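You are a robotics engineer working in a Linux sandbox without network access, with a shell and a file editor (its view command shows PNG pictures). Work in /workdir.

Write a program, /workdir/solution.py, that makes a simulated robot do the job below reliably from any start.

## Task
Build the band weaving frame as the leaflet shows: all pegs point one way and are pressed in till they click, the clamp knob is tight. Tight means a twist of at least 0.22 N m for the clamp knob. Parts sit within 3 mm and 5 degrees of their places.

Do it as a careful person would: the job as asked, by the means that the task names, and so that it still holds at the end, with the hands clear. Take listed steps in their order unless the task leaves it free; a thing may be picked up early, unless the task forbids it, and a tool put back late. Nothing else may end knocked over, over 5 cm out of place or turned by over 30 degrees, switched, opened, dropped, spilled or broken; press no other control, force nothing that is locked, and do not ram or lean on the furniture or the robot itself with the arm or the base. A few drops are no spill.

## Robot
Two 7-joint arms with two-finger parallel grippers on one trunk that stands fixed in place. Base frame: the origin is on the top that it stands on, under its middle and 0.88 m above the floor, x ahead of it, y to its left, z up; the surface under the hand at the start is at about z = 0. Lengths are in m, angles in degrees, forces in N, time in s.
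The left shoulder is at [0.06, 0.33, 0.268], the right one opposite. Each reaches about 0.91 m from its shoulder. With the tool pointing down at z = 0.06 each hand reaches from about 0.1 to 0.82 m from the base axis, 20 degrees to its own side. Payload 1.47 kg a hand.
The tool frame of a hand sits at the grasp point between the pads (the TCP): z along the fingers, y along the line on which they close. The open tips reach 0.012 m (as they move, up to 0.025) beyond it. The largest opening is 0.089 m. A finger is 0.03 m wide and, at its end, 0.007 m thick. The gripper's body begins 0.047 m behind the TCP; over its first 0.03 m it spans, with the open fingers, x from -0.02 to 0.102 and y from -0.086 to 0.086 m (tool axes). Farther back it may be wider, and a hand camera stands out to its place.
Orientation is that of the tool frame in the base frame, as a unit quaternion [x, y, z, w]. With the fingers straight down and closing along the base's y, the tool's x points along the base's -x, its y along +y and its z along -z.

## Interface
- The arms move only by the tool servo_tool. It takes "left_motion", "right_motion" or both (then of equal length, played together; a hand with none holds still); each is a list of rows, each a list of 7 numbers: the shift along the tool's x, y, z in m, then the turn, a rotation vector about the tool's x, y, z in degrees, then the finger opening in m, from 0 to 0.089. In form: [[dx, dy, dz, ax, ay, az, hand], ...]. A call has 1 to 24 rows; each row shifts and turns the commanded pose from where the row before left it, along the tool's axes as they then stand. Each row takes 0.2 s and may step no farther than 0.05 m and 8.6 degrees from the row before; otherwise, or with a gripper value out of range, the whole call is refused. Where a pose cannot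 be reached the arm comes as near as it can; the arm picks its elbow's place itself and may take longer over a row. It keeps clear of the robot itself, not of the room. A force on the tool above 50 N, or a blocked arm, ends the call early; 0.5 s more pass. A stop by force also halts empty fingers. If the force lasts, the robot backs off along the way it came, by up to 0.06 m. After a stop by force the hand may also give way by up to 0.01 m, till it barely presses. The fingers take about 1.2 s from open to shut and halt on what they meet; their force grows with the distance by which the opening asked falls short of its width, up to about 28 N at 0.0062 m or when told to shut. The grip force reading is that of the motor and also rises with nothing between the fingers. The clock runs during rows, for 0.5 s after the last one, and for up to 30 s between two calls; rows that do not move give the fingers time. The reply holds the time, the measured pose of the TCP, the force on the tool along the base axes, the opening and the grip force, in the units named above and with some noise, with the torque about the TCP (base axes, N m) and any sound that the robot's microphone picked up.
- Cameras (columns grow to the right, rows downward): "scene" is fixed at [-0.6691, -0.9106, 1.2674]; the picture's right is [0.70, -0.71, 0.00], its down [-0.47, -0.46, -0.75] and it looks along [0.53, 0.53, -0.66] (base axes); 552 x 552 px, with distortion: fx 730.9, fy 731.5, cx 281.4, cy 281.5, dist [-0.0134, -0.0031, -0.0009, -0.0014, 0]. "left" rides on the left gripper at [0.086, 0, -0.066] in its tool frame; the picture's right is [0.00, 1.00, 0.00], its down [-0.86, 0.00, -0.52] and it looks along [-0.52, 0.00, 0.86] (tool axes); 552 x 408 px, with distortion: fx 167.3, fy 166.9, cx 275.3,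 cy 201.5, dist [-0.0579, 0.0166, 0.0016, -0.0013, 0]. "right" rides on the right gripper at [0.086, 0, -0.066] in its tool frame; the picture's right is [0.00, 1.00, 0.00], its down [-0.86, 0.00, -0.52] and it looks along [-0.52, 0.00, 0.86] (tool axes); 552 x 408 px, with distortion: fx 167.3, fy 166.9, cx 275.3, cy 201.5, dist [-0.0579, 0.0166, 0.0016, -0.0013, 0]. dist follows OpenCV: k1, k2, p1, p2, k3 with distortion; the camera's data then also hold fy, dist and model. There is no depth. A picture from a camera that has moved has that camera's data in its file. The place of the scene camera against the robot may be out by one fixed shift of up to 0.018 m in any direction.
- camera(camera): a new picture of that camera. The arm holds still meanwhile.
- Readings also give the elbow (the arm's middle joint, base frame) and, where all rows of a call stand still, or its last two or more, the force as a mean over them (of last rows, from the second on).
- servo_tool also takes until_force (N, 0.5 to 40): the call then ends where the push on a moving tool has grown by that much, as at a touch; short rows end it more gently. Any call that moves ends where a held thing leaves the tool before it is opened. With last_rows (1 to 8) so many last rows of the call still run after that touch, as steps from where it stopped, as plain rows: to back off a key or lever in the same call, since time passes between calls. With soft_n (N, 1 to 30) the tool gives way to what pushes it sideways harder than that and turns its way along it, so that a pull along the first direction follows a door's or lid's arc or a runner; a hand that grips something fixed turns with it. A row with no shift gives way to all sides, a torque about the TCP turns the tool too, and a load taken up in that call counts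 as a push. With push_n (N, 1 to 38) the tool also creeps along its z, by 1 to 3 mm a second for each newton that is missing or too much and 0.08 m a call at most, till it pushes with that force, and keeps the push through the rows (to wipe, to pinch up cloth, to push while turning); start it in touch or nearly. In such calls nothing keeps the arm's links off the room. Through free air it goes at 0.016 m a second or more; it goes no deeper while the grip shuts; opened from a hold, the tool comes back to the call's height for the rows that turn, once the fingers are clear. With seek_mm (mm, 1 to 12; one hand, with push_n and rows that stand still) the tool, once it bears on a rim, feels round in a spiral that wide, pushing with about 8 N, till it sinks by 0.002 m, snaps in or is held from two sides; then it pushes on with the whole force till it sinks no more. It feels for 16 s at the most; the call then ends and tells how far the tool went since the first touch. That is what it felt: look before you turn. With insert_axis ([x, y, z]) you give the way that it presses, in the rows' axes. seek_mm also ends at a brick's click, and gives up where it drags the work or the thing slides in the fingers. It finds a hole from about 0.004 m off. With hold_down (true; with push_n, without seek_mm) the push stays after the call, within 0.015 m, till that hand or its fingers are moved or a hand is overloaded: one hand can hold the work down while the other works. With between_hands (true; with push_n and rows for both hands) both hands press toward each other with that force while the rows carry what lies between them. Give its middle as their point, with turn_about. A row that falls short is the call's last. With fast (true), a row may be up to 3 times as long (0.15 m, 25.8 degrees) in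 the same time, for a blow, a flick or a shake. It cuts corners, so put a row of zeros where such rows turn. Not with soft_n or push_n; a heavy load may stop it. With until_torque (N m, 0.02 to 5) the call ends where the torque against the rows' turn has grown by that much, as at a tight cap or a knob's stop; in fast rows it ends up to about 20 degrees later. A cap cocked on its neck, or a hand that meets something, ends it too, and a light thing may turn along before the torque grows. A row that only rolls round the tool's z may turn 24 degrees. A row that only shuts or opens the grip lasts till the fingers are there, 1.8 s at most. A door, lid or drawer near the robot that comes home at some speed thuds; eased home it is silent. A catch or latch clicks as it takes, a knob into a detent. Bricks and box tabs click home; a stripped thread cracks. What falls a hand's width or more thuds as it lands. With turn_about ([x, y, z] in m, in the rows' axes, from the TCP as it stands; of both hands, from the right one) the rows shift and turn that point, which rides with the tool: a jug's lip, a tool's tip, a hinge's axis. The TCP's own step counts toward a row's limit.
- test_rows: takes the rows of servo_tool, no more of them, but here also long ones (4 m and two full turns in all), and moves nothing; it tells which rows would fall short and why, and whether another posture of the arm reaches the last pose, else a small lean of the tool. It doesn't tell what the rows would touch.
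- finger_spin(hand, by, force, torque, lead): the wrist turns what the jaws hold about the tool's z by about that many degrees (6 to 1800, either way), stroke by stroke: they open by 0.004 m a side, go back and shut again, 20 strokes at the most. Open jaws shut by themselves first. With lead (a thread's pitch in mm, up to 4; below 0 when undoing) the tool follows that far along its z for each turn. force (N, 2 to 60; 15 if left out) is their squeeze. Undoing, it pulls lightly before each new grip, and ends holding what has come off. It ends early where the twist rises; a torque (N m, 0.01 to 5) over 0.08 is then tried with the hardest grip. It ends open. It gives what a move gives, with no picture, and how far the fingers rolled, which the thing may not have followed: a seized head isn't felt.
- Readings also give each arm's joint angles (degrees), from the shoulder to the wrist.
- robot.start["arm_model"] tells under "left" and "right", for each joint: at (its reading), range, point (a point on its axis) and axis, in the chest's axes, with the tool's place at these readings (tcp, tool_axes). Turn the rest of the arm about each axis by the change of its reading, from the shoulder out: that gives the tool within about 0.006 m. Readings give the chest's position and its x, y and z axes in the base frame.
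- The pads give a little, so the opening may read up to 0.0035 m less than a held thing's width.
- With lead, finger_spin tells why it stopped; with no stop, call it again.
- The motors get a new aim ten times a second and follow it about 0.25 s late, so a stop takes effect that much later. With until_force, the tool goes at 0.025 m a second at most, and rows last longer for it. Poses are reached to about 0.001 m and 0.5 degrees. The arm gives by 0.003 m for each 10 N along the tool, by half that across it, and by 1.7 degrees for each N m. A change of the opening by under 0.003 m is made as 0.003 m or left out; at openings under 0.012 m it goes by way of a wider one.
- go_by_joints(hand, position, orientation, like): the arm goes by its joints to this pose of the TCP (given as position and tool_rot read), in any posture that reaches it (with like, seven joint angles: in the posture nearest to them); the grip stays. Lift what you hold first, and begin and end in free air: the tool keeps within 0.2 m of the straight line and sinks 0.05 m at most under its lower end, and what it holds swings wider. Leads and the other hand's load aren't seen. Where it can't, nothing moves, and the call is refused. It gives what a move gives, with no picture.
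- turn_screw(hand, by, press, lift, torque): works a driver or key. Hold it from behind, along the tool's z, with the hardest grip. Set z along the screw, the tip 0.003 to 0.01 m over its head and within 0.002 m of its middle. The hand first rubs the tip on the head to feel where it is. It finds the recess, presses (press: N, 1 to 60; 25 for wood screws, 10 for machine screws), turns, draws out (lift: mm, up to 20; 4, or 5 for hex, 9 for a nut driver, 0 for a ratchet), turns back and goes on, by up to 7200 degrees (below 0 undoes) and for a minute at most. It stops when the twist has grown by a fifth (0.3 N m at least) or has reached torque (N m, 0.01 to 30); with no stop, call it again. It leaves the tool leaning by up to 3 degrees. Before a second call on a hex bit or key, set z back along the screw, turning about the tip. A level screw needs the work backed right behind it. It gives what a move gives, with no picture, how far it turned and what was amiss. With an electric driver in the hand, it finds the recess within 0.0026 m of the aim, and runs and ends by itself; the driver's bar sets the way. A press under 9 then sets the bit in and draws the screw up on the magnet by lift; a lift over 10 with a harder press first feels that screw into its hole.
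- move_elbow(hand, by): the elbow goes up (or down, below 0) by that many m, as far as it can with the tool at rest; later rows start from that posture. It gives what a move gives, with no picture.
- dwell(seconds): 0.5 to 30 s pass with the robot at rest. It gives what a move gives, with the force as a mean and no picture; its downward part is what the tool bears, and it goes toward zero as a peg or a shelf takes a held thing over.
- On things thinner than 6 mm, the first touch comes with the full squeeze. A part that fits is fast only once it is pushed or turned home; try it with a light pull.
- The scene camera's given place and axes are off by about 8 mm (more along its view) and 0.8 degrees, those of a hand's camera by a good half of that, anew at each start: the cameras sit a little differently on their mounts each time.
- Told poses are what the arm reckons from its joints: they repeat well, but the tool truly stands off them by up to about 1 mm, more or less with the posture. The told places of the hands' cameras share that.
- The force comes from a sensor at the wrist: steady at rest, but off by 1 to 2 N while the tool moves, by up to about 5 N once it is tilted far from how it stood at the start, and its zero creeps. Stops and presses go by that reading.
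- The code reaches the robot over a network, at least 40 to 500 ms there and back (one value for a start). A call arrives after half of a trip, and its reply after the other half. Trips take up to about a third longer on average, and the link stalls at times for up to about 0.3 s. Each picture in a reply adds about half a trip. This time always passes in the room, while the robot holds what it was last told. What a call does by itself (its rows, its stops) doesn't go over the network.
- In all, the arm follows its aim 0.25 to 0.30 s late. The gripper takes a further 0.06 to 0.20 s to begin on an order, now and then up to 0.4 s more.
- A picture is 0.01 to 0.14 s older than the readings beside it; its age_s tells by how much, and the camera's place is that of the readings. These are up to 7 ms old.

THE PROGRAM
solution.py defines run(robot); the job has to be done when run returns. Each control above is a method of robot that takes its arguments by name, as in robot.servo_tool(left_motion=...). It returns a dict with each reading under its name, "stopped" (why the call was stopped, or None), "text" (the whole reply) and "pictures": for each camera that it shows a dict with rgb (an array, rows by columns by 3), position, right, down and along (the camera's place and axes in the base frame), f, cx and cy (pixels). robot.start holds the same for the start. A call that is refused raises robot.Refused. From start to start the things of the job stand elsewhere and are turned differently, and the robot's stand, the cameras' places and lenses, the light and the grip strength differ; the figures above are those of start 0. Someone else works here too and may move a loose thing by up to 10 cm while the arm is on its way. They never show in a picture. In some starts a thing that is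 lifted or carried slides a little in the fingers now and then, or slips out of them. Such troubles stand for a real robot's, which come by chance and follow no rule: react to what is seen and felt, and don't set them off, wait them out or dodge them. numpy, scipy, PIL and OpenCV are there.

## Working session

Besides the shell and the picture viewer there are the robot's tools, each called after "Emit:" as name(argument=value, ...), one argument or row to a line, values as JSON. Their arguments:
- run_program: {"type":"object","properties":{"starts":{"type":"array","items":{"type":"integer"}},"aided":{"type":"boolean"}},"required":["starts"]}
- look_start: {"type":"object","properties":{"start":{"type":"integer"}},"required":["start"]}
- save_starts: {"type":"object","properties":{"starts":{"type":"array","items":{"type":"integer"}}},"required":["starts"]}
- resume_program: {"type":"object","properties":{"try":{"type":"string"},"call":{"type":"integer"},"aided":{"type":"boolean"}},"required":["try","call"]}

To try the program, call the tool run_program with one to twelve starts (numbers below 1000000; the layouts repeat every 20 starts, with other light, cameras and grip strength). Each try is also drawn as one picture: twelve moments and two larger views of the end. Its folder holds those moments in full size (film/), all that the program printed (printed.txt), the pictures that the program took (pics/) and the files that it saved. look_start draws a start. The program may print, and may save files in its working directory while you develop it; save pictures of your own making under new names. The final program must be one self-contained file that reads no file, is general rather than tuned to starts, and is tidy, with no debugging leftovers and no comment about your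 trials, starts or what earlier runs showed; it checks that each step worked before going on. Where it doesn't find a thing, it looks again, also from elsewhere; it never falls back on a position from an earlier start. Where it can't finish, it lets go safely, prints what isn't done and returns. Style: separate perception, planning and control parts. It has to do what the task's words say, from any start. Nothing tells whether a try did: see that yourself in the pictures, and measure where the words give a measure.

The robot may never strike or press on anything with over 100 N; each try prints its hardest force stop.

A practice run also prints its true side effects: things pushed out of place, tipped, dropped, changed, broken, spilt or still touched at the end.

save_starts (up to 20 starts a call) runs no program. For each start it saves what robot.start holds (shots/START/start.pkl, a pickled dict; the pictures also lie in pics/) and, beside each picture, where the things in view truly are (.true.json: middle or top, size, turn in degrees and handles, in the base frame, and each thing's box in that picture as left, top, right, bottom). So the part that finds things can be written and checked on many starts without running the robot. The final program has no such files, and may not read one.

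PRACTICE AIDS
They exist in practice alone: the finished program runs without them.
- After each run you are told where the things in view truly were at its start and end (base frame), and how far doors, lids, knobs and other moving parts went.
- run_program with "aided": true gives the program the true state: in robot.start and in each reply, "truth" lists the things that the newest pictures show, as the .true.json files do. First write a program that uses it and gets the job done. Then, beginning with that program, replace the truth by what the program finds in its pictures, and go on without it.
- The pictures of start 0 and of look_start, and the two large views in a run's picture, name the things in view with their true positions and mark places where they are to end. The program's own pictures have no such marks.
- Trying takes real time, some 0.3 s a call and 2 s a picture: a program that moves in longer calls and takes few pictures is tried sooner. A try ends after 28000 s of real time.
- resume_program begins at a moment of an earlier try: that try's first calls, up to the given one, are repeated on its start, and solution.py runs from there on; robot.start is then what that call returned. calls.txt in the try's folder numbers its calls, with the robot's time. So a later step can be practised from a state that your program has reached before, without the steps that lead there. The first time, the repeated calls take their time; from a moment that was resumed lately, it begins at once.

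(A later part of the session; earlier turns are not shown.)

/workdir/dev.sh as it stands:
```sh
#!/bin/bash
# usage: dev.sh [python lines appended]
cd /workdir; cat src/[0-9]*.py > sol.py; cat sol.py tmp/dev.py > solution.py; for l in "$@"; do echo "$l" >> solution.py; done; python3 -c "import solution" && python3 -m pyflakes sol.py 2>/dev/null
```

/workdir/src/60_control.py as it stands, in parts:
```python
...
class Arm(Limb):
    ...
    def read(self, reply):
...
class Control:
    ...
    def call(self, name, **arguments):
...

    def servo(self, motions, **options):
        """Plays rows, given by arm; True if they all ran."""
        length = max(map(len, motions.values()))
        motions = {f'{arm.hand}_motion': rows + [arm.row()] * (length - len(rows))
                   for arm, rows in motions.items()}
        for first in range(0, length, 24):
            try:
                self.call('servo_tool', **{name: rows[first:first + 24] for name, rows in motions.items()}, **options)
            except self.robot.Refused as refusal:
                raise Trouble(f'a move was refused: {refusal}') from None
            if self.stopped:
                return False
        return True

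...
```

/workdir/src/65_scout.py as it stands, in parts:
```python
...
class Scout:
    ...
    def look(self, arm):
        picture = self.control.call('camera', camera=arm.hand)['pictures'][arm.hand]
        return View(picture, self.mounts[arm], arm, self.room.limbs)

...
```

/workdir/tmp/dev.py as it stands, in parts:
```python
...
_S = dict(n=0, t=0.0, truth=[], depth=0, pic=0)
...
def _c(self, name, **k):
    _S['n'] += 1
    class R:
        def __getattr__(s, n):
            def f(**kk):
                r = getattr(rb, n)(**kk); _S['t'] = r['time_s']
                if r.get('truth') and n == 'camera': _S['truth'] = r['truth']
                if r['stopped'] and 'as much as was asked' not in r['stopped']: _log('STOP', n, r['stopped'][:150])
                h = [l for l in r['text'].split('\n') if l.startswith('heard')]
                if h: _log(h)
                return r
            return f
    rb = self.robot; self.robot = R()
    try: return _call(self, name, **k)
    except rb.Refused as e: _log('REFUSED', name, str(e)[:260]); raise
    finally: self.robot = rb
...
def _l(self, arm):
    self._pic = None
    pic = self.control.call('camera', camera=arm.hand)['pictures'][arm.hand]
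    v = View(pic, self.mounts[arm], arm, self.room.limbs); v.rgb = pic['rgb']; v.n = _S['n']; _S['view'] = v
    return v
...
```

```bash
cd /workdir && cat src/40_perception.py
```

```text
# ======================================================================================
# Perception: parts are proposed by their colours and placed by their edges
# ======================================================================================

# Redness, blueness and lightness against the table's colour, in logs: mean and spread.
COLOURS = {
    'table': ((.02, 0, -.05), (.085, .035, .4)),
    'red wood': ((.81, -.27, -.5), (.08, .08, .38)),
    'pale wood': ((.54, -.26, 0), (.05, .055, .3)),
    'dark wood': ((.58, -.1, -.8), (.07, .055, .28)),
    'brass': ((.58, -.48, -.4), (.09, .13, .35)),
    'black': ((.39, .04, -1.1), (.045, .04, .28)),
    'grey': ((.35, .03, -.25), (.045, .035, .17)),
    'paper': ((.41, -.01, .15), (.04, .04, .2))}
EDGE_STEP = 0.07
SURE = 0.68
TALLEST = 0.29

# How far a thing may be from where it is thought to be: m along and degrees about x, y, z.
ON_ITS_FLOOR = (.01, .01, .0005, .1, .1, 8)
ANYHOW = (.01, .01, .008, 8, 8, 8)
IN_THE_FINGERS = (.004, .0004, .004, .4, 5, .4)
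IN_ITS_MORTISE = (.0003, .0003, .001, 0.7, 0.7, 0.4)
ON_ITS_SEAT = (.003, .003, .003, 2, 2, 2)
MOUNT_PLAY = (.005, .005, .005, .6, .6, .6)


@dataclass(eq=False)
class Mount:
    """How a camera truly sits, against its told place."""
    offset: np.ndarray


class View:
    """A hand camera's picture, and how far it sees before the robot is in the way."""

    def __init__(self, picture, mount, limb, limbs):
        self.mount = mount
        self.told = shift(picture['position'])
        self.told[:3, :3] = Rotation.from_matrix(
            np.array([picture['right'], picture['down'], picture['along']]).T).as_matrix()
        self.focal = np.array([picture['f'], picture['fy']])
        self.centre = np.array([picture['cx'], picture['cy']])
        self.distortion = np.array(picture['dist'], float)
        rgb = np.asarray(picture['rgb'], np.float32)
        self.size = np.array(rgb.shape[1::-1])
        self.light = np.log(rgb + 25)
        pixels = np.moveaxis(np.indices(rgb[::2, ::2, 0].shape)[::-1], 0, -1) * 2.0
        plane = cv2.undistortPoints(((pixels - self.centre) / self.focal).reshape(-1, 1, 2), np.eye(3), self.distortion)
        self.rays = unit(np.dstack([plane.reshape(pixels.shape), np.ones(pixels.shape[:2])])).astype(np.float32)
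        self.depth = self.robot_depth(limb, limbs)
        self.colours = self.classify(rgb)

    @property
    def pose(self):
        return self.told @ self.mount.offset

    @property
    def eye(self):
        return place_of(self.pose)

    def robot_depth(self, limb, limbs):
        rays, depth = self.rays, np.full(self.rays.shape[:2], 9.0)
        in_tool = inverse(limb.pose) @ self.pose
        for low, high in gripper_boxes(limb.width):
            enter, leave = box_passage(in_tool[:3, 3], rays @ in_tool[:3, :3].T, np.array(low), np.array(high))
            depth = np.where((0 < enter) & (enter < leave), np.minimum(depth, enter), depth)
        balls = np.vstack([STAND_BALLS] + [other.balls()[:len(LINK_BALLS) if other is limb else None]
                                           for other in limbs.values()])
        for centre, radius in zip(apply(inverse(self.pose), balls[:, :3]), balls[:, 3]):
            along = rays @ centre
            hit = (along > radius) & (centre @ centre - along ** 2 < radius ** 2)
            depth[hit] = np.minimum(depth[hit], along[hit] - radius / 2)
        depth = cv2.erode(depth, np.ones((2, 2)))
        return cv2.resize(depth, tuple(self.size), interpolation=cv2.INTER_NEAREST).astype(np.float32)

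    def classify(self, rgb):
        """For each colour, how surely each pixel shows it."""
        red, green, blue = np.log(cv2.GaussianBlur(rgb, (0, 0), 0.7) + 12).transpose(2, 0, 1)
        traits = np.stack([red - green, blue - green, (red + green + blue) / 3], -1)
        table = (traits[..., 0] < -0.2) & (abs(traits[..., 1] + 0.05) < 0.2) & (self.depth > 1)
        traits -= np.median(traits[table], 0) if table.sum() > 300 else (-0.39, -0.08, 5.0)
        likely = {name: np.exp(-0.5 * (((traits - mean) / spread) ** 2).sum(-1))
                  for name, (mean, spread) in COLOURS.items()}
        rivals = 0.25 * sum(likely.values()) + 0.005
        return {name: (value / (0.75 * value + rivals)).astype(np.float32) for name, value in likely.items()}

    def project(self, points):
        """Pixels of points in the room; those far outside the picture stay outside it."""
        local = apply(inverse(self.pose), points)
        x, y = (local[..., axis] / np.maximum(local[..., 2], 1e-4) for axis in (0, 1))
        square = np.minimum(x * x + y * y, 6.0)
        k1, k2, p1, p2, k3 = self.distortion
        scale = 1 + square * (k1 + square * (k2 + square * k3))
        bent = np.where(square < 6.0, 1.0, 0.0)
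        return np.stack([x * scale + bent * (2 * p1 * x * y + p2 * (square + 2 * x * x)),
                         y * scale + bent * (2 * p2 * x * y + p1 * (square + 2 * y * y))], -1) * self.focal + self.centre

    def read(self, image, pixels):
        """An image's values at pixels, zero outside it."""
        return ndimage.map_coordinates(image, [pixels[..., 1], pixels[..., 0]], order=1)

    def sees(self, points, things=(), own=None):
        """The points' pixels, and which of them neither the robot nor a thing hides."""
        pixels, eye = self.project(points), self.eye
        seen = self.read(self.depth, pixels) > np.linalg.norm(points - eye, axis=-1)
        for thing in things:
            if seen.any() and passes_near(thing, points[seen], eye):
                back = inverse(thing.pose)
                seen[seen] = ~thing.shape.hides(apply(back, points[seen]), apply(back, eye),
                                                -0.0004 if thing is own else -0.0008)
        return pixels, seen

    def find_edges(self, thing, things, reach):
        """For the thing's edge points that show: the points, the pixels of the steps in colour
        found within reach, the normals there and whether a step was found."""
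        edges = thing.shape.edges_from(apply(inverse(thing.pose), self.eye))
        points = apply(thing.pose, edges[:, :3])
        pixels, seen = self.sees(points, things, thing)
        seen &= (np.minimum(pixels, self.size - pixels) > reach + 3).all(1)
        edges, points, pixels = edges[seen], points[seen], pixels[seen]
        along = unit(self.project(apply(thing.pose, edges[:, :3] + 1e-4 * edges[:, 3:])) - pixels)
        normals = along[:, ::-1] * (1, -1)
        steps = np.arange(-reach - 1, reach + 1.01, 0.5)
        scan = pixels[:, None] + steps[:, None] * normals[:, None]
        profile = np.stack([sum(self.read(self.light[..., channel], scan + side * along[:, None])
                                for side in (-1, 0, 1)) / 3 for channel in range(3)], -1)
        slope = np.linalg.norm(profile[:, 2:] - profile[:, :-2], axis=-1)
        before, here, after = slope[:, :-2], slope[:, 1:-1], slope[:, 2:]
        clear = self.read(self.depth, scan[:, 2:-2]) > np.linalg.norm(points - self.eye, axis=1)[:, None]
        peaks = here * ((here >= before) & (here > after) & (here > EDGE_STEP) & clear)
        best = np.arange(len(pixels)), (np.sqrt(peaks) * np.exp(-0.5 * (steps[2:-2] / reach) ** 2)).argmax(1)
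        offset = steps[2:-2][best[1]] + 0.25 * (before - after)[best] / np.minimum(
            (before - 2 * here + after)[best], -1e-9)
        return edges[:, :3], pixels + offset[:, None] * normals, normals, peaks[best] > 0


def passes_near(thing, points, eye):
    enter, leave = ball_passage(points - thing.middle, eye - points, thing.shape.size / 2)
    return (np.maximum(enter, 0) < np.minimum(leave, 1)).any()


def play_of(thing, spread):
    """A thing's freedom in a fit: about its middle, its seat or the hand that holds it."""
    if thing.carrier is None:
        return thing, shift(thing.middle), spread
    return thing, thing.pose if isinstance(thing.carrier, Thing) else thing.carrier.pose, spread


def fit(views, things, plays, reaches=(6, 4, 3, 2, 1.5)):
    """Moves the plays' things, and camera mounts among them, till their edges meet the pictures'."""
    spread = np.concatenate([np.r_[play[:3], np.radians(play[3:])] for _, _, play in plays])
    moved = np.zeros(len(spread))
    shown = [thing for thing in things if any(thing.rides_on(target) for target, _, _ in plays)]
    for reach in reaches:
        found = [(view, thing, *view.find_edges(thing, things, reach)) for view in views for thing in shown]
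        for _ in range(3):
            normal, pull = np.diag(spread ** -2.0), -moved / spread ** 2
            for view, thing, local, pixels, normals, good in found:
                points = apply(thing.pose, local[good])
                nudged = view.project(points + np.vstack([np.zeros(3), 1e-5 * np.eye(3)])[:, None])
                miss, *others = ((nudged - pixels[good]) * normals[good]).sum(-1)
                slope = (np.array(others) - miss).T / 1e-5
                jacobian = np.zeros((len(points), len(spread)))
                for k, (target, frame, _) in enumerate(plays):
                    if target is view.mount or thing.rides_on(target):
                        sign, frame = (-1, view.pose) if target is view.mount else (1, frame)
                        jacobian[:, 6 * k:6 * k + 6] = sign * np.hstack(
                            [slope @ frame[:3, :3], np.cross(points - frame[:3, 3], slope) @ frame[:3, :3]])
                weighted = jacobian.T / (1 + (miss / (reach / 4)) ** 2) / max(1.0, reach / 3) ** 2
                normal += weighted @ jacobian
                pull -= weighted @ miss
            step = np.linalg.solve(normal, pull)
            moved += step
            for (target, frame, _), part in zip(plays, step.reshape(-1, 6)):
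                change = shift(part[:3]) @ spin(part[3:])
                if isinstance(target, Mount):
                    target.offset = target.offset @ change
                else:
                    target.put(frame @ change @ inverse(frame) @ target.pose, target.carrier)


@dataclass
class Evidence:
    """How many of a thing's edge points were looked for and found, and how its colours agree."""
    sought: int = 0
    found: int = 0
    colour: float = 0.0

    @property
    def agreement(self):
        return self.found / max(self.sought, 8) * min(1.0, 0.2 + self.colour)

    @property
    def weight(self):
        return (3 * self.found - 2 * self.sought) * self.colour


def evidence(thing, views, things):
    edges, colours = [], []
    others = [other for other in things if other is not thing]
    for view in views:
        edges.extend(view.find_edges(thing, others + [thing], 1.5)[3])
        for colour, points in thing.shape.skin:
            pixels, seen = view.sees(apply(thing.pose, points), others)
            colours.extend(view.read(view.colours[colour], pixels[seen]))
    return Evidence(len(edges), int(np.sum(edges)), float(np.mean(colours)) if colours else 0.0)


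def best_views(views, thing, count):
    """Those views that show a thing best: whole, near and from above."""
    inner = apply(thing.pose, thing.shape.inner)
    worth = [view.sees(inner)[1].mean() ** 3 * unit(view.eye - thing.middle)[2] / np.linalg.norm(view.eye - thing.middle)
             for view in views]
    return [views[k] for k in np.argsort(worth)[::-1][:count] if worth[k] > 0]


def proposals(shape, views, things, window, floors, count):
    """Poses within a window, clear of the things, at which the shape's colours fit the pictures."""
    cell = float(np.clip(shape.size / 45, 0.002, 0.006))
    border = int(shape.size / 2 / cell) + 8
    xs, ys = (np.arange(low - border * cell, high + border * cell, cell) for low, high in np.reshape(window, (2, 2)))
    plane = np.stack(np.meshgrid(xs, ys, [0.0], indexing='ij'), -1)[:, :, 0]
    layers = {}

    def layer(colour, height):
        level = round(height / (2 * cell))
        if (colour, level) not in layers:
            points, total, weights = plane + UP * level * 2 * cell, 0, 1e-6
            for view in views:
                pixels, seen = view.sees(points)
                away = view.eye - points
                weight = seen * (away[..., 2] / (away ** 2).sum(-1)) ** 4
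                total, weights = total + weight * view.read(view.colours[colour], pixels), weights + weight
            layers[colour, level] = (total / weights).astype(np.float32)
        return layers[colour, level]

    round_part = shape in (WASHER, KNOB)
    peaks = []
    for rest, floor in product(shape.rests, floors):
        pose = shape.lying(rest, 0, 0, 0, floor)
        half = abs(apply(pose, shape.corners)).max(0) + 2.5 * cell
        halo = outline([(x * half[0], y * half[1], floor + 0.005) for x, y in SQUARE])[::2, :3]
        marks = [(colour, apply(pose, points), 1 / len(shape.skin)) for colour, points in shape.skin]
        marks.append((shape.skin[0][0], halo, -0.8))
        for yaw in np.arange(0, 1 if round_part else 360, 6):
            score = np.zeros((len(xs) - 2 * border, len(ys) - 2 * border), np.float32)
            for colour, points, weight in marks:
                for x, y, z in apply(turn('z', yaw), points):
                    i, j = border + round(x / cell), border + round(y / cell)
                    score += weight / len(points) * layer(colour, z)[i:i + score.shape[0], j:j + score.shape[1]]
            tops = np.argwhere((score == cv2.dilate(score, np.ones((9, 9)))) & (score > 0.25))
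            peaks += [(score[i, j], xs[i + border], ys[j + border], yaw, rest, floor) for i, j in tops]
    poses = []
    for _, x, y, yaw, rest, floor in sorted(peaks, key=lambda peak: -peak[0])[:3000]:
        pose = shape.lying(rest, x, y, yaw, floor)
        if all(np.linalg.norm(apply(pose, shape.middle) - apply(other, shape.middle)) > 8 * cell
               or angle_between(pose, other) > 30 for other in poses) and not overlaps(Thing(shape, pose), things):
            poses.append(pose)
            if len(poses) == count:
                break
    return poses


def likely_poses(shape, things):
    """Where the tray keeps a part of that shape, and where the frame takes it."""
    seats = {TRAY: {BLOCK: [shift(BLOCK_REST)], WASHER: [shift(WASHER_STAND)],
                    **dict.fromkeys(PEGS, [shift(cradle) for cradle in CRADLES])},
             BASE: {BLOCK: [BLOCK_SEAT], WASHER: [WASHER_SEAT], KNOB: [shift(0, 0, THREAD) @ KNOB_SEAT],
                    **{POSTS[name]: [seat] for name, seat in POST_SEAT.items()}},
             **{POSTS[name]: dict.fromkeys(PEGS, [peg_seat(height) for height in HOLES[name]]) for name in POSTS}}
    return [thing.pose @ seat for thing in things for seat in seats.get(thing.shape, {}).get(shape, [])]


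def overlaps(thing, others):
    """Whether much of a thing would lie within one of the others."""
    inner = apply(thing.pose, thing.shape.inner)
    return any(np.mean(other.shape.distance(apply(inverse(other.pose), inner)) < 0) > 0.25 for other in others
               if np.linalg.norm(other.middle - thing.middle) < (other.shape.size + thing.shape.size) / 2)


def best_fitting(shape, poses, views, things, spread, view_count=3):
    """Fits the shape from each pose; gives the thing that the pictures bear out best, if any."""
    best, most = None, 0.0
    for pose in poses:
        thing = Thing(shape, pose)
        near = best_views(views, thing, view_count)
        if near:
            fit(near, things + [thing], [play_of(thing, spread)], (9, 7, 5, 4, 3, 2, 1.5)[0 if shape.size > 0.25 else 2:])
            seen = evidence(thing, near, things)
            if seen.agreement > SURE and seen.weight > most and not overlaps(thing, things):
                best, most = thing, seen.weight
    return best


def search(shape, views, things, window, floors=(0.0,), spread=ON_ITS_FLOOR, view_count=3):
    """A thing of that shape within the window (x0, x1, y0, y1), other than the known things."""
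    poses = proposals(shape, views, things, window, floors, 6 + 2 * len(shape.rests))
    return best_fitting(shape, poses, views, things, spread, view_count)


class Clutter:
    """How high unknown things reach over the table, from where the pictures show it bare.

    Near the robot, and where the arms stood, nothing is taken to be higher than TALLEST.
    Farther out, what is unseen or tall may go on up to the ceiling.
    """
    CELL = 0.008
    ORIGIN = np.array([-0.1, -0.88, 0.0])
    SIZE = (105, 221, int((TALLEST + 0.115) / CELL))

    def __init__(self, limbs):
        self.points = self.ORIGIN + self.CELL * np.moveaxis(np.indices(self.SIZE), 0, -1)
        x, y = self.points[:, :, 0, 0], self.points[:, :, 0, 1]
        self.near = (x < 0.36) | ((abs(y) < 0.46) & (x < 0.66))
        for limb in limbs.values():
            self.near |= np.hypot(x - limb.pose[0, 3], y - limb.pose[1, 3]) < 0.19
        self.heights = np.full(self.SIZE[:2], TALLEST)
        self.distance = None

    def carve(self, views, things):
        """Takes the heights anew: no higher than the lines of sight allow and the outlines need."""
        self.heights = np.full(self.SIZE[:2], TALLEST)
        sights = [(view, *self.sight_floors(view, things)) for view in views]
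        for view, floors, _ in sights:
            doubtful = self.points[..., 2] < self.heights[..., None]
            points = self.points[doubtful]
            pixels, seen = view.sees(points)
            free = np.zeros(self.SIZE, bool)
            free[doubtful] = seen & (points[:, 2] >= ndimage.map_coordinates(
                floors, pixels.T[::-1] / 2, order=0, cval=np.inf))
            self.heights = np.minimum(self.heights, np.where(free, self.points[..., 2], TALLEST).min(-1))
        self.heights[self.heights <= self.CELL] = 0
        for thing in things:
            self.heights[self.footprint(thing)] = 0
        roof = cv2.dilate(self.heights, np.ones((3, 3)))
        blobs, count = ndimage.label(roof)
        needed = np.zeros(count + 1)
        for view, _, strange in sights:
            rays = view.rays[strange] @ view.pose[:3, :3].T
            rays, levels = rays[rays[:, 2] < -0.35], self.points[0, 0, :, 2]
            along = view.eye[:2] + (rays[:, :2] / rays[:, 2:])[:, None] * (levels - view.eye[2])[:, None]
            i, j = np.clip(np.round((along - self.ORIGIN[:2]) / self.CELL), 0, np.subtract(self.SIZE[:2], 1)
                           ).astype(int).transpose(2, 0, 1)
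            inside = levels < roof[i, j]
            first = inside.argmax(1)
            met = blobs[i, j][np.arange(len(rays)), first] * inside.any(1)
            for blob in np.unique(met):
                needed[blob] = max(needed[blob], np.percentile(levels[first[met == blob]], 97))
        needed[blobs[self.heights == TALLEST]] = TALLEST
        self.heights = np.minimum(self.heights, needed[blobs] + 0.018)
        self.distance = None

    @staticmethod
    def sight_floors(view, things):
        """The height down to which each pixel's line of sight is free, and the pixels that
        show neither the table nor a known thing nor the robot."""
        bare = cv2.morphologyEx((view.colours['table'] > 0.3).astype(np.uint8), cv2.MORPH_CLOSE, np.ones((3, 3)))
        bare = cv2.erode(bare, np.ones((2, 2)))[::2, ::2] > 0
        floors, strange = np.where(bare, 0, np.inf), ~bare & (view.depth[::2, ::2] > 1)
        for thing in things:
            local = inverse(thing.pose) @ view.pose
            alike = sum(view.colours[colour][::2, ::2] for colour, _ in thing.shape.skin) > 0.5
            for low, high in thing.shape.solids[:3]:
                enter, leave = box_passage(local[:3, 3], view.rays @ local[:3, :3].T, low - 0.003, high + 0.003)
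                met = (0 < enter) & (enter < leave)
                strange &= ~met
                height = view.eye[2] + enter * (view.rays @ view.pose[2, :3])
                floors = np.where(met & alike & ~bare, np.where(floors < 1, np.maximum(floors, height), height), floors)
        return floors, strange

    def footprint(self, thing):
        """The cells under and right beside a thing."""
        cells = np.round((apply(thing.pose, thing.shape.corners) - self.ORIGIN) / self.CELL).astype(np.int32)
        cover = np.zeros(self.SIZE[:2], np.uint8)
        cv2.fillConvexPoly(cover, cv2.convexHull(cells[:, [1, 0]].copy()), 1)
        return cv2.dilate(cover, np.ones((3, 3))) > 0

    def gap(self, points):
        """The distance of points from the clutter, below zero inside it."""
        if self.distance is None:
            heights = np.where(~self.near & (self.heights > 0.1), np.inf, self.heights)
            solid = self.points[..., 2] < heights[..., None]
            self.distance = self.CELL * np.where(solid, 0.5 - ndimage.distance_transform_edt(solid),
                                                 ndimage.distance_transform_edt(~solid) - 0.5)
        cells = np.moveaxis((points - self.ORIGIN) / self.CELL, -1, 0)
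        return ndimage.map_coordinates(self.distance, cells, order=1, mode='nearest')
```

```bash
cd /workdir && cat src/50_planning.py
```

```text
# ======================================================================================
# Planning
# ======================================================================================

TRAVEL_GAP = 0.014
REST = np.array([-62.0, -30, 0, 118, 0, 92, 0])
JOINT_WEIGHT = np.array([1, 1, 0.7, 0.8, 0.5, 0.5, 0.3])


@dataclass(eq=False)
class Limb:
    """What the planner knows of an arm; what it holds rides on it."""
    chain: Chain
    joints: np.ndarray
    width: float
    pose: np.ndarray

    @property
    def hand(self):
        return self.chain.hand

    def balls(self):
        centres, tool = self.chain.body(self.joints)
        hand = np.vstack([HOUSING_BALLS, finger_balls(self.width)])
        return np.vstack([np.c_[centres[0], self.chain.radii],
                          np.c_[apply(tool[0], hand[:, :3]), hand[:, 3]]])


class Room:
    """All that stands in the way: things, the clutter about them, and the robot."""

    def __init__(self, limbs):
        self.limbs = limbs
        self.things, self.lost = [], []
        self.clutter = Clutter(limbs)

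    def of_shape(self, shape):
        return [thing for thing in self.things if thing.shape is shape]

    def lose(self, thing):
        """Takes a thing off the list, and keeps in mind where it was last."""
        thing.put(thing.pose)
        self.things.remove(thing)
        self.lost.append(thing)

    def other(self, limb):
        return next(other for other in self.limbs.values() if other is not limb)

    def standing(self):
        return [thing for thing in self.things if not isinstance(thing.carrier, Limb)]

    def held_by(self, limb):
        return next((thing for thing in self.things if thing.carrier is limb), None)

    def load_of(self, limb):
        held = self.held_by(limb)
        return None if held is None else load_balls(held.shape, inverse(held.offset))

    def gap(self, centres, radii, things, floor=True):
        """The least gap from each set of balls to the table, the clutter and the things."""
        gaps = np.minimum(centres[..., 2] if floor else 1.0, self.clutter.gap(centres)) - radii
        radii = np.broadcast_to(radii, gaps.shape)
        for thing in things:
            local = apply(inverse(thing.pose), centres)
            near = box_distance(local, thing.shape.low, thing.shape.high) - radii < 0.04
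            if near.any():
                gaps[near] = np.minimum(gaps[near], thing.shape.distance(local[near]) - radii[near])
        return np.minimum(gaps.min(-1), 0.04)

    def hand_gap(self, tools, width, load=None, touched=(), without=()):
        """The gap around a hand at these poses; its fingers may meet the touched things."""
        things = [thing for thing in self.standing() if thing not in without]
        others = [thing for thing in things if thing not in touched]
        sets = [(HOUSING_BALLS + (0, 0, 0, 0.002), things), (finger_balls(width), others)]
        if load is not None:
            sets.append((load, others))
        return np.min([self.gap(spread(tools, balls), balls[:, 3], among) for balls, among in sets], 0)

    def arm_gap(self, limb, joints, width, load=None, without=(), partner=None):
        """The gap around an arm's links, and from its hand and load to the robot; partner gives
        the other arm's balls, if it is not to stay as it is."""
        centres, tools = limb.chain.body(joints)
        links, radii = limb.chain.links, limb.chain.radii
        things = [thing for thing in self.standing() if thing not in without]
        gaps = self.gap(centres[:, links > 2], radii[links > 2] + 0.004, things)
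        hand = np.vstack([HOUSING_BALLS[::3], HOUSING_BALLS[48:], finger_balls(width)[::2]]
                         + ([] if load is None else [load]))
        hand_centres = spread(tools, hand)
        fixed = np.vstack([STAND_BALLS, self.other(limb).balls() if partner is None else partner])
        moving = np.concatenate([centres[:, links > 1], hand_centres], 1)
        pairs = [(moving, np.r_[radii[links > 1], hand[:, 3]], fixed[None, :, :3], fixed[:, 3] + 0.004),
                 (centres[:, links > 4], radii[links > 4] - 0.012, centres[:, links < 3], radii[links < 3]),
                 (hand_centres, hand[:, 3], centres[:, links < 6], radii[links < 6])]
        for a, a_radii, b, b_radii in pairs:
            square = (a * a).sum(-1)[:, :, None] + (b * b).sum(-1)[:, None] - 2 * a @ b.transpose(0, 2, 1)
            apart = np.sqrt(np.maximum(square, 0)) - a_radii[:, None] - b_radii
            gaps = np.minimum(gaps, apart.min((1, 2)))
        return gaps


def spread(tools, balls):
    return np.einsum('nij,kj->nki', tools[:, :3, :3], balls[:, :3]) + tools[:, None, :3, 3]


def load_balls(shape, grip):
    """A held part's balls in the tool's frame; grip is the tool's pose in the part's."""
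    return np.c_[apply(inverse(grip), shape.balls[:, :3]), shape.balls[:, 3]]


@dataclass(eq=False)
class Course:
    """A hand's straight way from a hover pose in free air to its work, the last pose."""
    poses: list
    width: float
    cost: float = 0.0
    load: np.ndarray = None
    thing: Thing = None
    grip: object = None
    twin: np.ndarray = None
    seat: object = None
    limb: Limb = None
    joints: np.ndarray = None

    def tool_at(self, out):
        """The tool's pose that has the held thing so far out of its seat, as both are known now."""
        return shift(self.seat.outward * out) @ self.seat.pose @ self.twin @ inverse(self.thing.offset)

    @property
    def out(self):
        return (place_of(self.limb.pose) - place_of(self.tool_at(0))) @ self.seat.outward

    def swept(self):
        """The arm's balls at its work and just before."""
        return np.vstack([replace_posture(self.limb, joints, self.width).balls() for joints in self.joints[[1, -1]]])


def replace_posture(limb, joints, width):
    return Limb(limb.chain, np.array(joints, float), width, limb.chain.pose(joints))


def posture_cost(chain, joints):
    """Higher near the joints' ends, with the elbow aside and with the wrist bent back."""
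    slack = np.minimum(joints - chain.low, chain.high - joints) - JOINT_MARGIN
    cramped = np.maximum(0, 1 - slack / (25, 25, 25, 8, 25, 15, 20)) ** 2
    return (0.6 * cramped.sum(-1) + 0.3 * (joints[..., 2] / 60) ** 2 + 0.1 * (joints[..., 4] / 90) ** 2
            + 0.7 * np.clip((20 - joints[..., 5]) / 20, 0, 1))


def workable(room, limb, courses, touched=(), without=(), partner=None):
    """Those of the courses that the arm can follow clear of everything, cheapest first."""
    chain, kept = limb.chain, []
    for course in courses:
        poses = np.array(course.poses)
        span = np.linalg.norm(poses[:, :3, 3] - 0.247 * poses[:, :3, 2] - chain.shoulder, axis=1)
        if span.max() > 0.73 or span.min() < 0.12:
            continue
        if room.hand_gap(poses, course.width, course.load, touched, without).min() < 0:
            continue
        hovers = np.array([shift(0, 0, rise) @ poses[0] for rise in np.arange(0, 0.17, 0.02)])
        gaps = room.hand_gap(hovers, course.width, course.load, (), without)
        first = int(np.argmax(gaps >= TRAVEL_GAP))
        if gaps[first] >= TRAVEL_GAP and gaps[:first + 1].min() > 0:
            kept.append(replace(course, poses=[hovers[first], *course.poses]))
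    if not kept:
        return []
    seeds = np.array([chain.seeds(course.poses[-1]) for course in kept])
    owner = np.repeat(np.arange(len(kept)), seeds.shape[1])
    poses = np.array([course.poses for course in kept])
    joints, reached = chain.solve(poses[owner, -1], seeds.reshape(-1, 7))
    _, distinct = np.unique(np.c_[owner, np.round(joints / 20)][reached], axis=0, return_index=True)
    owner, track = owner[reached][distinct], joints[reached][distinct][:, None]
    for k in range(poses.shape[1] - 2, -1, -1):
        if len(owner):
            joints, reached = chain.solve(poses[owner, k], track[:, 0], settle=False)
            reached &= abs(joints - track[:, 0]).max(1) < 45
            owner, track = owner[reached], np.concatenate([joints[:, None], track], 1)[reached]
    found = []
    for index in np.unique(owner):
        course, tracks = kept[index], track[owner == index]
        gaps = room.arm_gap(limb, tracks.reshape(-1, 7), course.width, course.load, without, partner)
        gaps = gaps.reshape(len(tracks), -1)
        costs = posture_cost(chain, tracks).max(1) + 0.6 * np.maximum(0, 1 - gaps.min(1) / 0.03)
        costs[(gaps.min(1) < 0.003) | (gaps[:, 0] < 0.008)] = np.inf
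        if np.isfinite(costs.min()):
            found.append(replace(course, limb=limb, joints=tracks[costs.argmin()],
                                 cost=course.cost + costs.min()))
    return sorted(found, key=lambda course: course.cost)


def plan_path(room, limb, goal, rng, barred=()):
    """Postures that lead from the arm's own to the goal, by a roadmap checked as it is used."""
    chain, width, load = limb.chain, limb.width, room.load_of(limb)

    def gaps(joints):
        tools = chain.frames(joints)[:, 7] @ chain.tool
        within = np.min([0.6 - tools[:, 2, 3], 0.15 - tools[:, 2, 2]], 0)
        return np.min([within, room.hand_gap(tools, width, load), room.arm_gap(limb, joints, width, load)], 0)

    ends = np.array([limb.joints, goal])
    end_gaps = gaps(ends)

    def clear(joints):
        away = abs(joints[:, None] - ends).max(2)
        return gaps(joints) >= np.minimum(0.022, (end_gaps - 0.004 + 0.0005 * away).min(1))

    def passable(a, b):
        steps = np.linspace(a, b, int(np.linalg.norm((b - a) * JOINT_WEIGHT) / 1.5) + 3)
        return (not any(abs(steps - posture).max(1).min() < 8 for posture in barred)
                and clear(steps[::5]).all() and clear(steps).all())

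    if passable(*ends):
        return [ends[1]]
    rises = (0.05, 0.1, 0.16, 0.24)
    raised, reached = chain.solve(np.array([shift(0, 0, rise) @ chain.pose(end) for end in ends for rise in rises]),
                                  np.repeat(ends, len(rises), 0), settle=False)
    for scatter, count in ((12, 50), (25, 100), (45, 200)):
        nodes = ends[0] + rng.uniform(size=(count, 1)) * (ends[1] - ends[0])
        nodes += rng.normal(size=(count, 7)) * scatter + (0, -scatter / 2, 0, -scatter / 2, 0, scatter / 2, 0)
        nodes = np.vstack([raised[reached], np.clip(nodes, chain.low + 10, chain.high - 10)])
        nodes = np.vstack([ends, nodes[clear(nodes)]])
        lengths = np.linalg.norm((nodes[:, None] - nodes) * JOINT_WEIGHT, axis=2) + 10
        lengths[0, 1] = lengths[1, 0] = 0
        proven = set()
        for _ in range(150):
            _, before = dijkstra(lengths, indices=1, return_predecessors=True)
            if before[0] < 0:
                break
            way = [0]
            while way[-1] != 1:
                way.append(before[way[-1]])
            for a, b in zip(way, way[1:]):
                if (a, b) not in proven and not passable(nodes[a], nodes[b]):
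                    lengths[a, b] = lengths[b, a] = 0
                    break
                proven.add((a, b))
            else:
                return list(nodes[way[1:]])
    raise Trouble(f'the {limb.hand} arm finds no clear way')


def way_out(room, limb):
    """The end of the straight move that best takes a hand from its work into free air."""
    load, back = room.load_of(limb), -limb.pose[:3, 2]
    if room.hand_gap(limb.pose[None], limb.width, load)[0] >= TRAVEL_GAP - 0.002:
        return None
    ways = [UP, back, UP + back, back * (1, 1, 0), *ring(UP * 0.6, UP, 1.0, 8)[:, :3]]
    lengths = np.arange(0, 0.17, 0.008)
    best, least = None, np.inf
    for rank, way in enumerate(unit(np.array(ways))):
        poses = np.array([shift(way * length) @ limb.pose for length in lengths])
        joints, reached = limb.chain.solve(poses, np.tile(limb.joints, (len(poses), 1)), settle=False)
        hand = room.hand_gap(poses, limb.width, load)
        gaps = np.array([hand, room.arm_gap(limb, joints, limb.width, load)])
        closer = np.maximum(0, np.minimum(gaps[:, :1], 0.005) - gaps).max(0)
        costs = (lengths + 0.004 * rank + 40 * np.maximum.accumulate(closer)
                 + 15 * np.maximum(0, TRAVEL_GAP + 0.004 - hand) + np.cumsum(~reached))
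        if costs[1:].min() < least:
            best, least = poses[1 + costs[1:].argmin()], costs[1:].min()
    return best
```

```bash
cd /workdir && cat src/55_handling.py
```

```text
@dataclass(eq=False)
class Grip:
    """The tool's pose in a part's frame, the width held and the opening to come with."""
    pose: np.ndarray
    width: float
    opening: float
    cost: float = 0.0


def pinch(point, heading, lean, width, below, ahead=0.0):
    """The tool's pose with the finger tips' lowest corner so far below a point, and their
    middle so far from it toward the heading."""
    tip = apply(shift(point) @ turn('z', heading), (ahead, 0, 0.015 * abs(np.sin(np.radians(lean))) - below))
    return shift(tip) @ aim(heading, lean) @ shift(0, 0, -finger_reach(width))


def post_grips(shape):
    length = shape.high[2]
    for rest, (width, half) in zip(shape.rests, ((.036, .01), (.02, .018)) * 2):
        holds = [(length - 0.04, -90, lean, 0) for lean in (-45, -55, -62)]
        holds += [(0.65 * length, heading, lean, 0.1) for heading, lean in ((-90, -25), (-90, -36), (90, 20), (90, 29))]
        holds += [(length / 2, heading, lean, 0.3) for heading in (-90, 90) for lean in (0, -25, 25)]
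        for station, heading, lean, cost in holds:
            pose = inverse(rest) @ pinch((0, station, 0), heading, lean, width, half - 0.002)
            yield Grip(pose, width, width + 0.016, cost)


def peg_grips():
    for lean in (-8, 0, 8):
        yield Grip(pinch((0, -0.0463, 0), -90, lean, .016, .013), .016, .032, 0.1)
    for heading, lean in product((-90, 90), (0, -12, 12, -25, 25, -35, 35)):
        yield Grip(pinch((0, -0.003, 0), heading, lean, .016, .014), .016, .032, 0.2 + abs(lean) / 200)
    for station, heading, lean in ((-.03, -90, 0), (-.03, -90, 6), (0, 90, 0), (0, -90, -20), (0, 90, 20)):
        yield Grip(pinch((0, station, 0), heading, lean, .016, .0068), .016, .032, 0.5)


def disc_grips(height, width, depths):
    for (below, cost), lean in product(depths, (0, 15, 25, 33, -25)):
        if below > 0.02 * abs(np.sin(np.radians(lean))):
            pose = pinch((0, 0, height), 0, lean, width, below, -0.014 * np.sin(np.radians(lean)))
            yield Grip(pose, width, width + 0.016, cost + abs(lean) / 150)


GRIPS = {
    BASE: [Grip(pinch((0, RAIL_Y, RAIL_TOP), heading, lean, .038, .022), .038, .064, abs(lean) / 100)
           for heading in (0, 180) for lean in (0, -15, 15)],
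    BLOCK: [Grip(pinch((0, 0, BLOCK_HEIGHT), heading, lean, .036, below), .036, .05, abs(lean) / 100 + cost)
            for below, cost in ((.02, 0), (.013, 0.4)) for heading in (-90, 90) for lean in (0, -15, 15, -28, 28)],
    WASHER: list(disc_grips(.0015, .0255, ((.0092, 0), (.0009, 0.5)))),
    KNOB: list(disc_grips(.0135, .034, ((.0115, 0),))),
    **dict.fromkeys(PEGS, list(peg_grips())),
    **{shape: list(post_grips(shape)) for shape in POSTS.values()}}


def same_turns(shape):
    """The turns that leave a part as it is, each with a cost for using it."""
    if shape in (WASHER, KNOB):
        return [(turn('z', yaw), 0) for yaw in range(0, 360, 30)]
    if shape in PEGS:
        return [(turn('y', roll), abs(roll) / 60) for roll in (0, -12, 12, -24, 24)]
    return [(np.eye(4), 0)]


@dataclass(eq=False)
class Seat:
    """Where a part is to go: a pose on an anchor, or in the room.

    The part comes from the way given, in the anchor's axes. It meets the seat's rim at the
    entry's distance, and the hand slides it in till it is short of the seat by so much.
    """
    offset: np.ndarray
    anchor: Thing = None
    entry: float = 0.015
    short: float = 0.0
    way: tuple = (0, 0, 1)
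    cost: float = 0.0

    @property
    def pose(self):
        return self.offset if self.anchor is None else self.anchor.pose @ self.offset

    @property
    def outward(self):
        return np.array(self.way, float) if self.anchor is None else self.anchor.pose[:3, :3] @ self.way

    @property
    def needs_backing(self):
        return self.way[2] == 0

    @property
    def back(self):
        """The post's face behind a peg's seat, as a pose whose y points away from it."""
        return self.anchor.pose @ shift(0, POST_FACE, self.offset[2, 3])


class Planner:
    """Chooses arms, grips and places, with the arm that does not work at its rest."""

    def __init__(self, room):
        self.room = room
        self.rests = {limb: replace_posture(limb, REST, WIDEST).balls() for limb in room.limbs.values()}
        self.backing_costs = {}

    def reachable(self, limb, courses, touched=(), without=()):
        return workable(self.room, limb, courses, touched, without, self.rests[self.room.other(limb)])

    def picks(self, limb, thing, grips):
        """Ways to take a thing where it lies."""
        courses = []
        for grip, (twin, cost) in product(grips, same_turns(thing.shape)):
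            tool = thing.pose @ twin @ grip.pose
            if tool[2, 2] < -0.42 and abs(tool[2, 1]) < 0.43 and self.room.hand_gap(
                    tool[None], grip.width, touched=[thing])[0] >= 0:
                poses = [shift(0, 0, rise) @ tool for rise in (0.08, 0.03, 0.015, 0)]
                courses.append(Course(poses, grip.opening, grip.cost + cost, None, thing, grip, twin))
        return self.reachable(limb, courses, touched=[thing])

    def placings(self, limb, thing, grips, seat):
        """Ways to bring a thing to a seat."""
        courses = []
        for grip, (twin, cost) in product(grips, same_turns(thing.shape)):
            tool = seat.pose @ twin @ grip.pose
            if tool[2, 2] < -0.3:
                lead = seat.entry + 0.018
                poses = [shift(seat.outward * out) @ tool for out in (lead, (lead + seat.short) / 2, seat.short)]
                load = load_balls(thing.shape, grip.pose) - (0, 0, 0, 0.002)
                courses.append(Course(poses, grip.opening, seat.cost + cost, load, thing, grip, twin, seat))
        return self.reachable(limb, courses, [seat.anchor], [thing])

    def pushes(self, limb, face, touched, partner):
        """Ways to set shut finger tips on an upright face, given as a pose whose y points away from it."""
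        courses, tips = [], finger_balls(0.0)
        for heading, lean, roll in product(range(0, 181, 30), (30, 45, 60, 75), range(0, 360, 90)):
            hand = aim(heading, lean) @ turn('z', roll)
            centres = apply(hand, tips[:, :3])
            depth = centres[:, 1] - tips[:, 3]
            touch = centres[depth < depth.min() + 0.0015].mean(0)
            tool = face @ shift(-touch[0], -depth.min(), -touch[2]) @ hand
            poses = [shift(face[:3, 1] * out) @ tool for out in (0.035, 0.0005)]
            courses.append(Course(poses, 0.0, abs(heading - 90) / 120 + (75 - lean) / 120))
        return workable(self.room, limb, courses, touched, partner=partner)

    def backings(self, course):
        """Ways for the other hand to bear the post against a course that presses a peg in."""
        return self.pushes(self.room.other(course.limb), course.seat.back, [course.seat.anchor], course.swept())

    def backing_cost(self, course):
        """What a course costs more for the other hand's part in it."""
        if course.seat.needs_backing and course not in self.backing_costs:
            self.backing_costs[course] = min([np.inf] + [max(0, way.cost - 1.3) for way in self.backings(course)])
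        return self.backing_costs.get(course, 0.0)

    def ends(self, thing, seat):
        return {limb: self.placings(limb, thing, GRIPS[thing.shape], seat) for limb in self.room.limbs.values()}

    def best_pick(self, things, ends):
        """The pick that leads most cheaply to one of the placings, and that cost."""
        pairs = [(pick.cost + placing.cost, pick, placing) for thing in things for limb, placings in ends.items()
                 for pick in self.picks(limb, thing, dict.fromkeys(placing.grip for placing in placings))
                 for placing in placings if placing.grip is pick.grip]
        best, least = None, np.inf
        for cost, pick, placing in sorted(pairs, key=lambda pair: pair[0]):
            if cost < least and cost + self.backing_cost(placing) < least:
                best, least = pick, cost + self.backing_cost(placing)
        return best, least

    def free_places(self, thing):
        """Where a thing can be laid down: in an empty cradle, or on the bare table."""
        shape, room = thing.shape, self.room
        others = [other for other in room.standing() if not other.rides_on(thing)]
        places = [Seat(shift(cradle), tray, 0.012) for tray in room.of_shape(TRAY) for cradle in CRADLES
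                  if shape in PEGS and not overlaps(Thing(shape, tray.pose @ shift(cradle)), others)]
        spots = grid(np.arange(0.18, 0.41, 0.03), np.arange(-0.5, 0.5, 0.03),
                     [0] if shape in (WASHER, KNOB) else range(0, 360, 30))
        poses = np.array([shape.lying(shape.rests[0], *spot) for spot in spots])
        gaps = room.gap(spread(poses, shape.balls), shape.balls[:, 3], others, floor=False)
        costs = 0.5 + 30 * (0.04 - gaps) + 2 * np.hypot(spots[:, 0] - 0.32, (spots[:, 1] - thing.middle[1]) / 2)
        return places + [Seat(poses[k], cost=costs[k]) for k in np.argsort(costs) if gaps[k] > 0.016][:400]

    def stopovers(self, thing, ends):
        """Free places for a thing from which a pick leads to one of the placings."""
        was = (thing.offset, thing.carrier)
        for place in self.free_places(thing) if any(ends.values()) else []:
            thing.put(place.pose)
            onward = self.best_pick([thing], ends)[1]
            thing.offset, thing.carrier = was
            if onward < np.inf:
                yield replace(place, cost=place.cost + onward)

    def places_for(self, thing, planned, seat):
        """Where to take a held thing, in the order of liking."""
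        yield from dict.fromkeys((planned, seat))
        if thing.shape is BASE:
            yield from self.work_places(thing)
        else:
            yield from islice(self.stopovers(thing, self.ends(thing, seat)), 30)
        yield from self.free_places(thing)[:60]

    def first_pick(self, things, seat):
        """The pick to begin with and where to take the thing: to the seat if that goes well,
        else to a stopover."""
        ends = self.ends(things[0], seat)
        best, least = self.best_pick(things, ends)
        place = seat
        if least > 3.0 + seat.cost and things[0].shape is not BASE:
            for thing in things:
                for stopover in islice(self.stopovers(thing, ends), 10):
                    pick, cost = self.best_pick([thing], self.ends(thing, stopover))
                    if cost < least:
                        best, least, place = pick, cost, stopover
                    if least < 4.0 and place is not seat:
                        return best, place
        if best is None:
            raise Trouble(f'no hand can bring the {things[0].shape.name} to its place')
        return best, place

    def onward(self, thing, grip, places):
        """The way to the first of the places that a thing can reach in this grip."""
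        for place in places:
            for course in self.placings(thing.carrier, thing, [grip], place):
                if self.backing_cost(course) < np.inf:
                    return course
        raise Trouble(f'there is no place for the {thing.shape.name} in this grip')

    def strokes(self, knob):
        """A course down onto the knob and round with it, as far as there is room."""
        grip = GRIPS[KNOB][0]
        for sweep in (240, 180, 120, 60):
            courses = []
            for yaw in range(0, 360, 15):
                tool = knob.pose @ turn('z', yaw) @ grip.pose
                poses = [shift(0, 0, 0.05) @ tool] + [tool @ turn('z', roll) for roll in range(0, sweep + 1, 15)]
                gap = self.room.hand_gap(np.array(poses), grip.opening, touched=self.room.things).min()
                courses.append(Course(poses, grip.opening, 100 * max(0, 0.012 - gap), None, knob, grip))
            found = [course for limb in self.room.limbs.values() for course in self.reachable(limb, courses, [knob])]
            if found and (min(course.cost for course in found) < 1.2 or sweep == 60):
                return min(found, key=lambda course: course.cost), sweep
        raise Trouble('no hand has room to turn the knob')

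    def outlooks(self, limb, target, aims):
        """Ways to look at a target, from (heading, lean, distance) in the order of liking."""
        poses = [shift(target) @ aim(heading, lean) @ shift(-CAMERA_PLACE - distance * CAMERA_SIGHT)
                 for heading, lean, distance in aims]
        found = self.reachable(limb, [Course([pose], WIDEST, 0.1 * k) for k, pose in enumerate(poses)])
        return [replace(course, cost=course.cost + 8 * gap_between(*course.poses)) for course in found]

    def work_places(self, base):
        """Free places for the base at which both arms work well: the pegs' heads toward the far
        side, the posts toward the robot."""
        others = [other for other in self.room.standing() if not other.rides_on(base)]
        spots = grid(np.arange(0.27, 0.335, 0.01), np.arange(-0.2, 0.15, 0.01), np.arange(85, 116, 5))
        poses = np.array([flat(x, y, 0, yaw) for x, y, yaw in spots])
        sole = np.vstack([grid(spaced(-.16, .16, .008), (-.065, .065), (.004, .022, .04)),
                          grid((-.16, .16), spaced(-.065, .065, .008), (.004, .022, .04)),
                          grid(spaced(-.14, .14, .02), spaced(-.05, .05, .02), [.012])])
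        gaps = self.room.gap(spread(poses, sole), 0.0, others, floor=False)
        costs = (np.abs(spots - (0.31, 0.08, 100)) / (0.05, 0.12, 25)).sum(1) + 120 * np.maximum(0, 0.022 - gaps)
        return [Seat(poses[k], cost=costs[k]) for k in np.argsort(costs) if gaps[k] > 0.008][:60:3]
```

```bash
cd /workdir && python3 - <<'E'
import re
p='src/65_scout.py'; s=open(p).read()
s=s.replace("picture = self.control.call('camera', camera=arm.hand)['pictures'][arm.hand]","picture = self.control.picture(arm)")
open(p,'w').write(s)
p='src/60_control.py'; s=open(p).read()
s=s.replace('''    def servo(self, motions, **options):''','''    def picture(self, arm):
        return self.robot.camera(camera=arm.hand)['pictures'][arm.hand]

    def servo(self, motions, **options):''')
open(p,'w').write(s)
p='tmp/dev.py'; s=open(p).read()
s=s.replace("""    self._pic = None
    pic = self.control.call('camera', camera=arm.hand)['pictures'][arm.hand]
""","""    _S['n'] += 1
    r = self.control.robot.camera(camera=arm.hand); pic = r['pictures'][arm.hand]
    if r.get('truth'):
        _S['truth'] = r['truth']
""")
s=s.replace("""                if r.get('truth') and n == 'camera': _S['truth'] = r['truth']
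""","")
open(p,'w').write(s)
E
./dev.sh STOP_AFTER=4 VERBOSE=True
```

```text
(no output)
```

Emit:
run_program(
  starts=[1],
  aided=true,
)

```text
start 1: the program ran to its end; ended at 840 s after 544 calls; force stops 0; side effects: none; picture: runs/024_start1/film.png
truly, at the start (base frame, m): weaving frame base middle [0.28, -0.025, 0.053], turned 82.0 degrees; short frame post middle [0.208, -0.236, 0.01], turned -83.0 degrees; tall frame post middle [0.275, -0.324, 0.01], turned -81.0 degrees; tension block middle [0.314, 0.216, 0.031], turned -89.0 degrees; brass washer middle [0.2, 0.274, 0.019], turned -89.0 degrees; warp peg middle [0.209, 0.425, 0.024], turned -89.0 degrees; dark heddle peg middle [0.209, 0.379, 0.024], turned -89.0 degrees; warp peg middle [0.21, 0.333, 0.024], turned -89.0 degrees; warp peg middle [0.329, 0.427, 0.024], turned -89.0 degrees; warp peg middle [0.329, 0.381, 0.024], turned -89.0 degrees; warp peg middle [0.33, 0.335, 0.024], turned -89.0 degrees; warp peg middle [0.331, 0.289, 0.024], turned -89.0 degrees; clamp knob middle [0.201, 0.204, 0.018], turned -89.0 degrees; weaving frame leaflet middle [0.53, 0.045, 0.133], turned -90.0 degrees; stapler arm middle [0.252, 0.497, 0.041], turned to -0.0 degrees (shut 0.0, open 9.0); mount board card middle [0.45, 0.42, 0.002], turned -90.0 degrees
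truly, at the end (base frame, m): weaving frame base middle [0.311, -0.061, 0.053], turned 101.0 degrees; short frame post middle [0.212, -0.25, 0.01], turned -93.0 degrees; tall frame post middle [0.273, -0.089, 0.137], turned -79.0 degrees; tension block middle [0.314, 0.216, 0.031], turned -89.0 degrees; brass washer middle [0.2, 0.274, 0.019], turned -89.0 degrees; warp peg middle [0.209, 0.425, 0.024], turned -89.0 degrees; dark heddle peg middle [0.209, 0.379, 0.024], turned -89.0 degrees; warp peg middle [0.21, 0.333, 0.024], turned -89.0 degrees; warp peg middle [0.329, 0.427, 0.024], turned -89.0 degrees; warp peg middle [0.329, 0.381, 0.024], turned -89.0 degrees; warp peg middle [0.33, 0.335, 0.024], turned -89.0 degrees; warp peg middle [0.331, 0.289, 0.024], turned -89.0 degrees; clamp knob middle [0.201, 0.204, 0.018], turned -89.0 degrees; bag sealer plug middle [0.393, -0.67, 0.085], turned -90.0 degrees; stapler arm middle [0.252, 0.497, 0.041], turned to -0.0 degrees (shut 0.0, open 9.0); gummed tape roll middle [0.25, 0.85, 0.109], turned -90.0 degrees
truly, parts that move: stapler arm turns from 0 (shut) to 9 (open) degrees: -0 at the start, -0 to -0 on the way, -0 at the end; gummed tape dispenser lever turns from 0 (shut) to 65 (open) degrees: -0 at the start, -0 to -0 on the way, -0 at the end; kitchen scale tare button slides from 0 (shut) to 2 (open) mm: -0 at the start, -0 to -0 on the way, -0 at the end; mailing carton front flap turns from 0 (shut) to 170 (open) degrees: 100 at the start, 100 to 100 on the way, 100 at the end
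setting the base before the robot: the pictures of the base do not agree
the tall post: no hand can bring the tall post to its place
the tall post: no hand can bring the tall post to its place
the tall post: no hand can bring the tall post to its place
the tall post: no hand can bring the tall post to its place
the tall post: no hand can bring the tall post to its place
the tall post: the right arm is refused its way
Not done: the tall post, peg 1 of the short post.
calls 544 real 1059s cpu 138s
```

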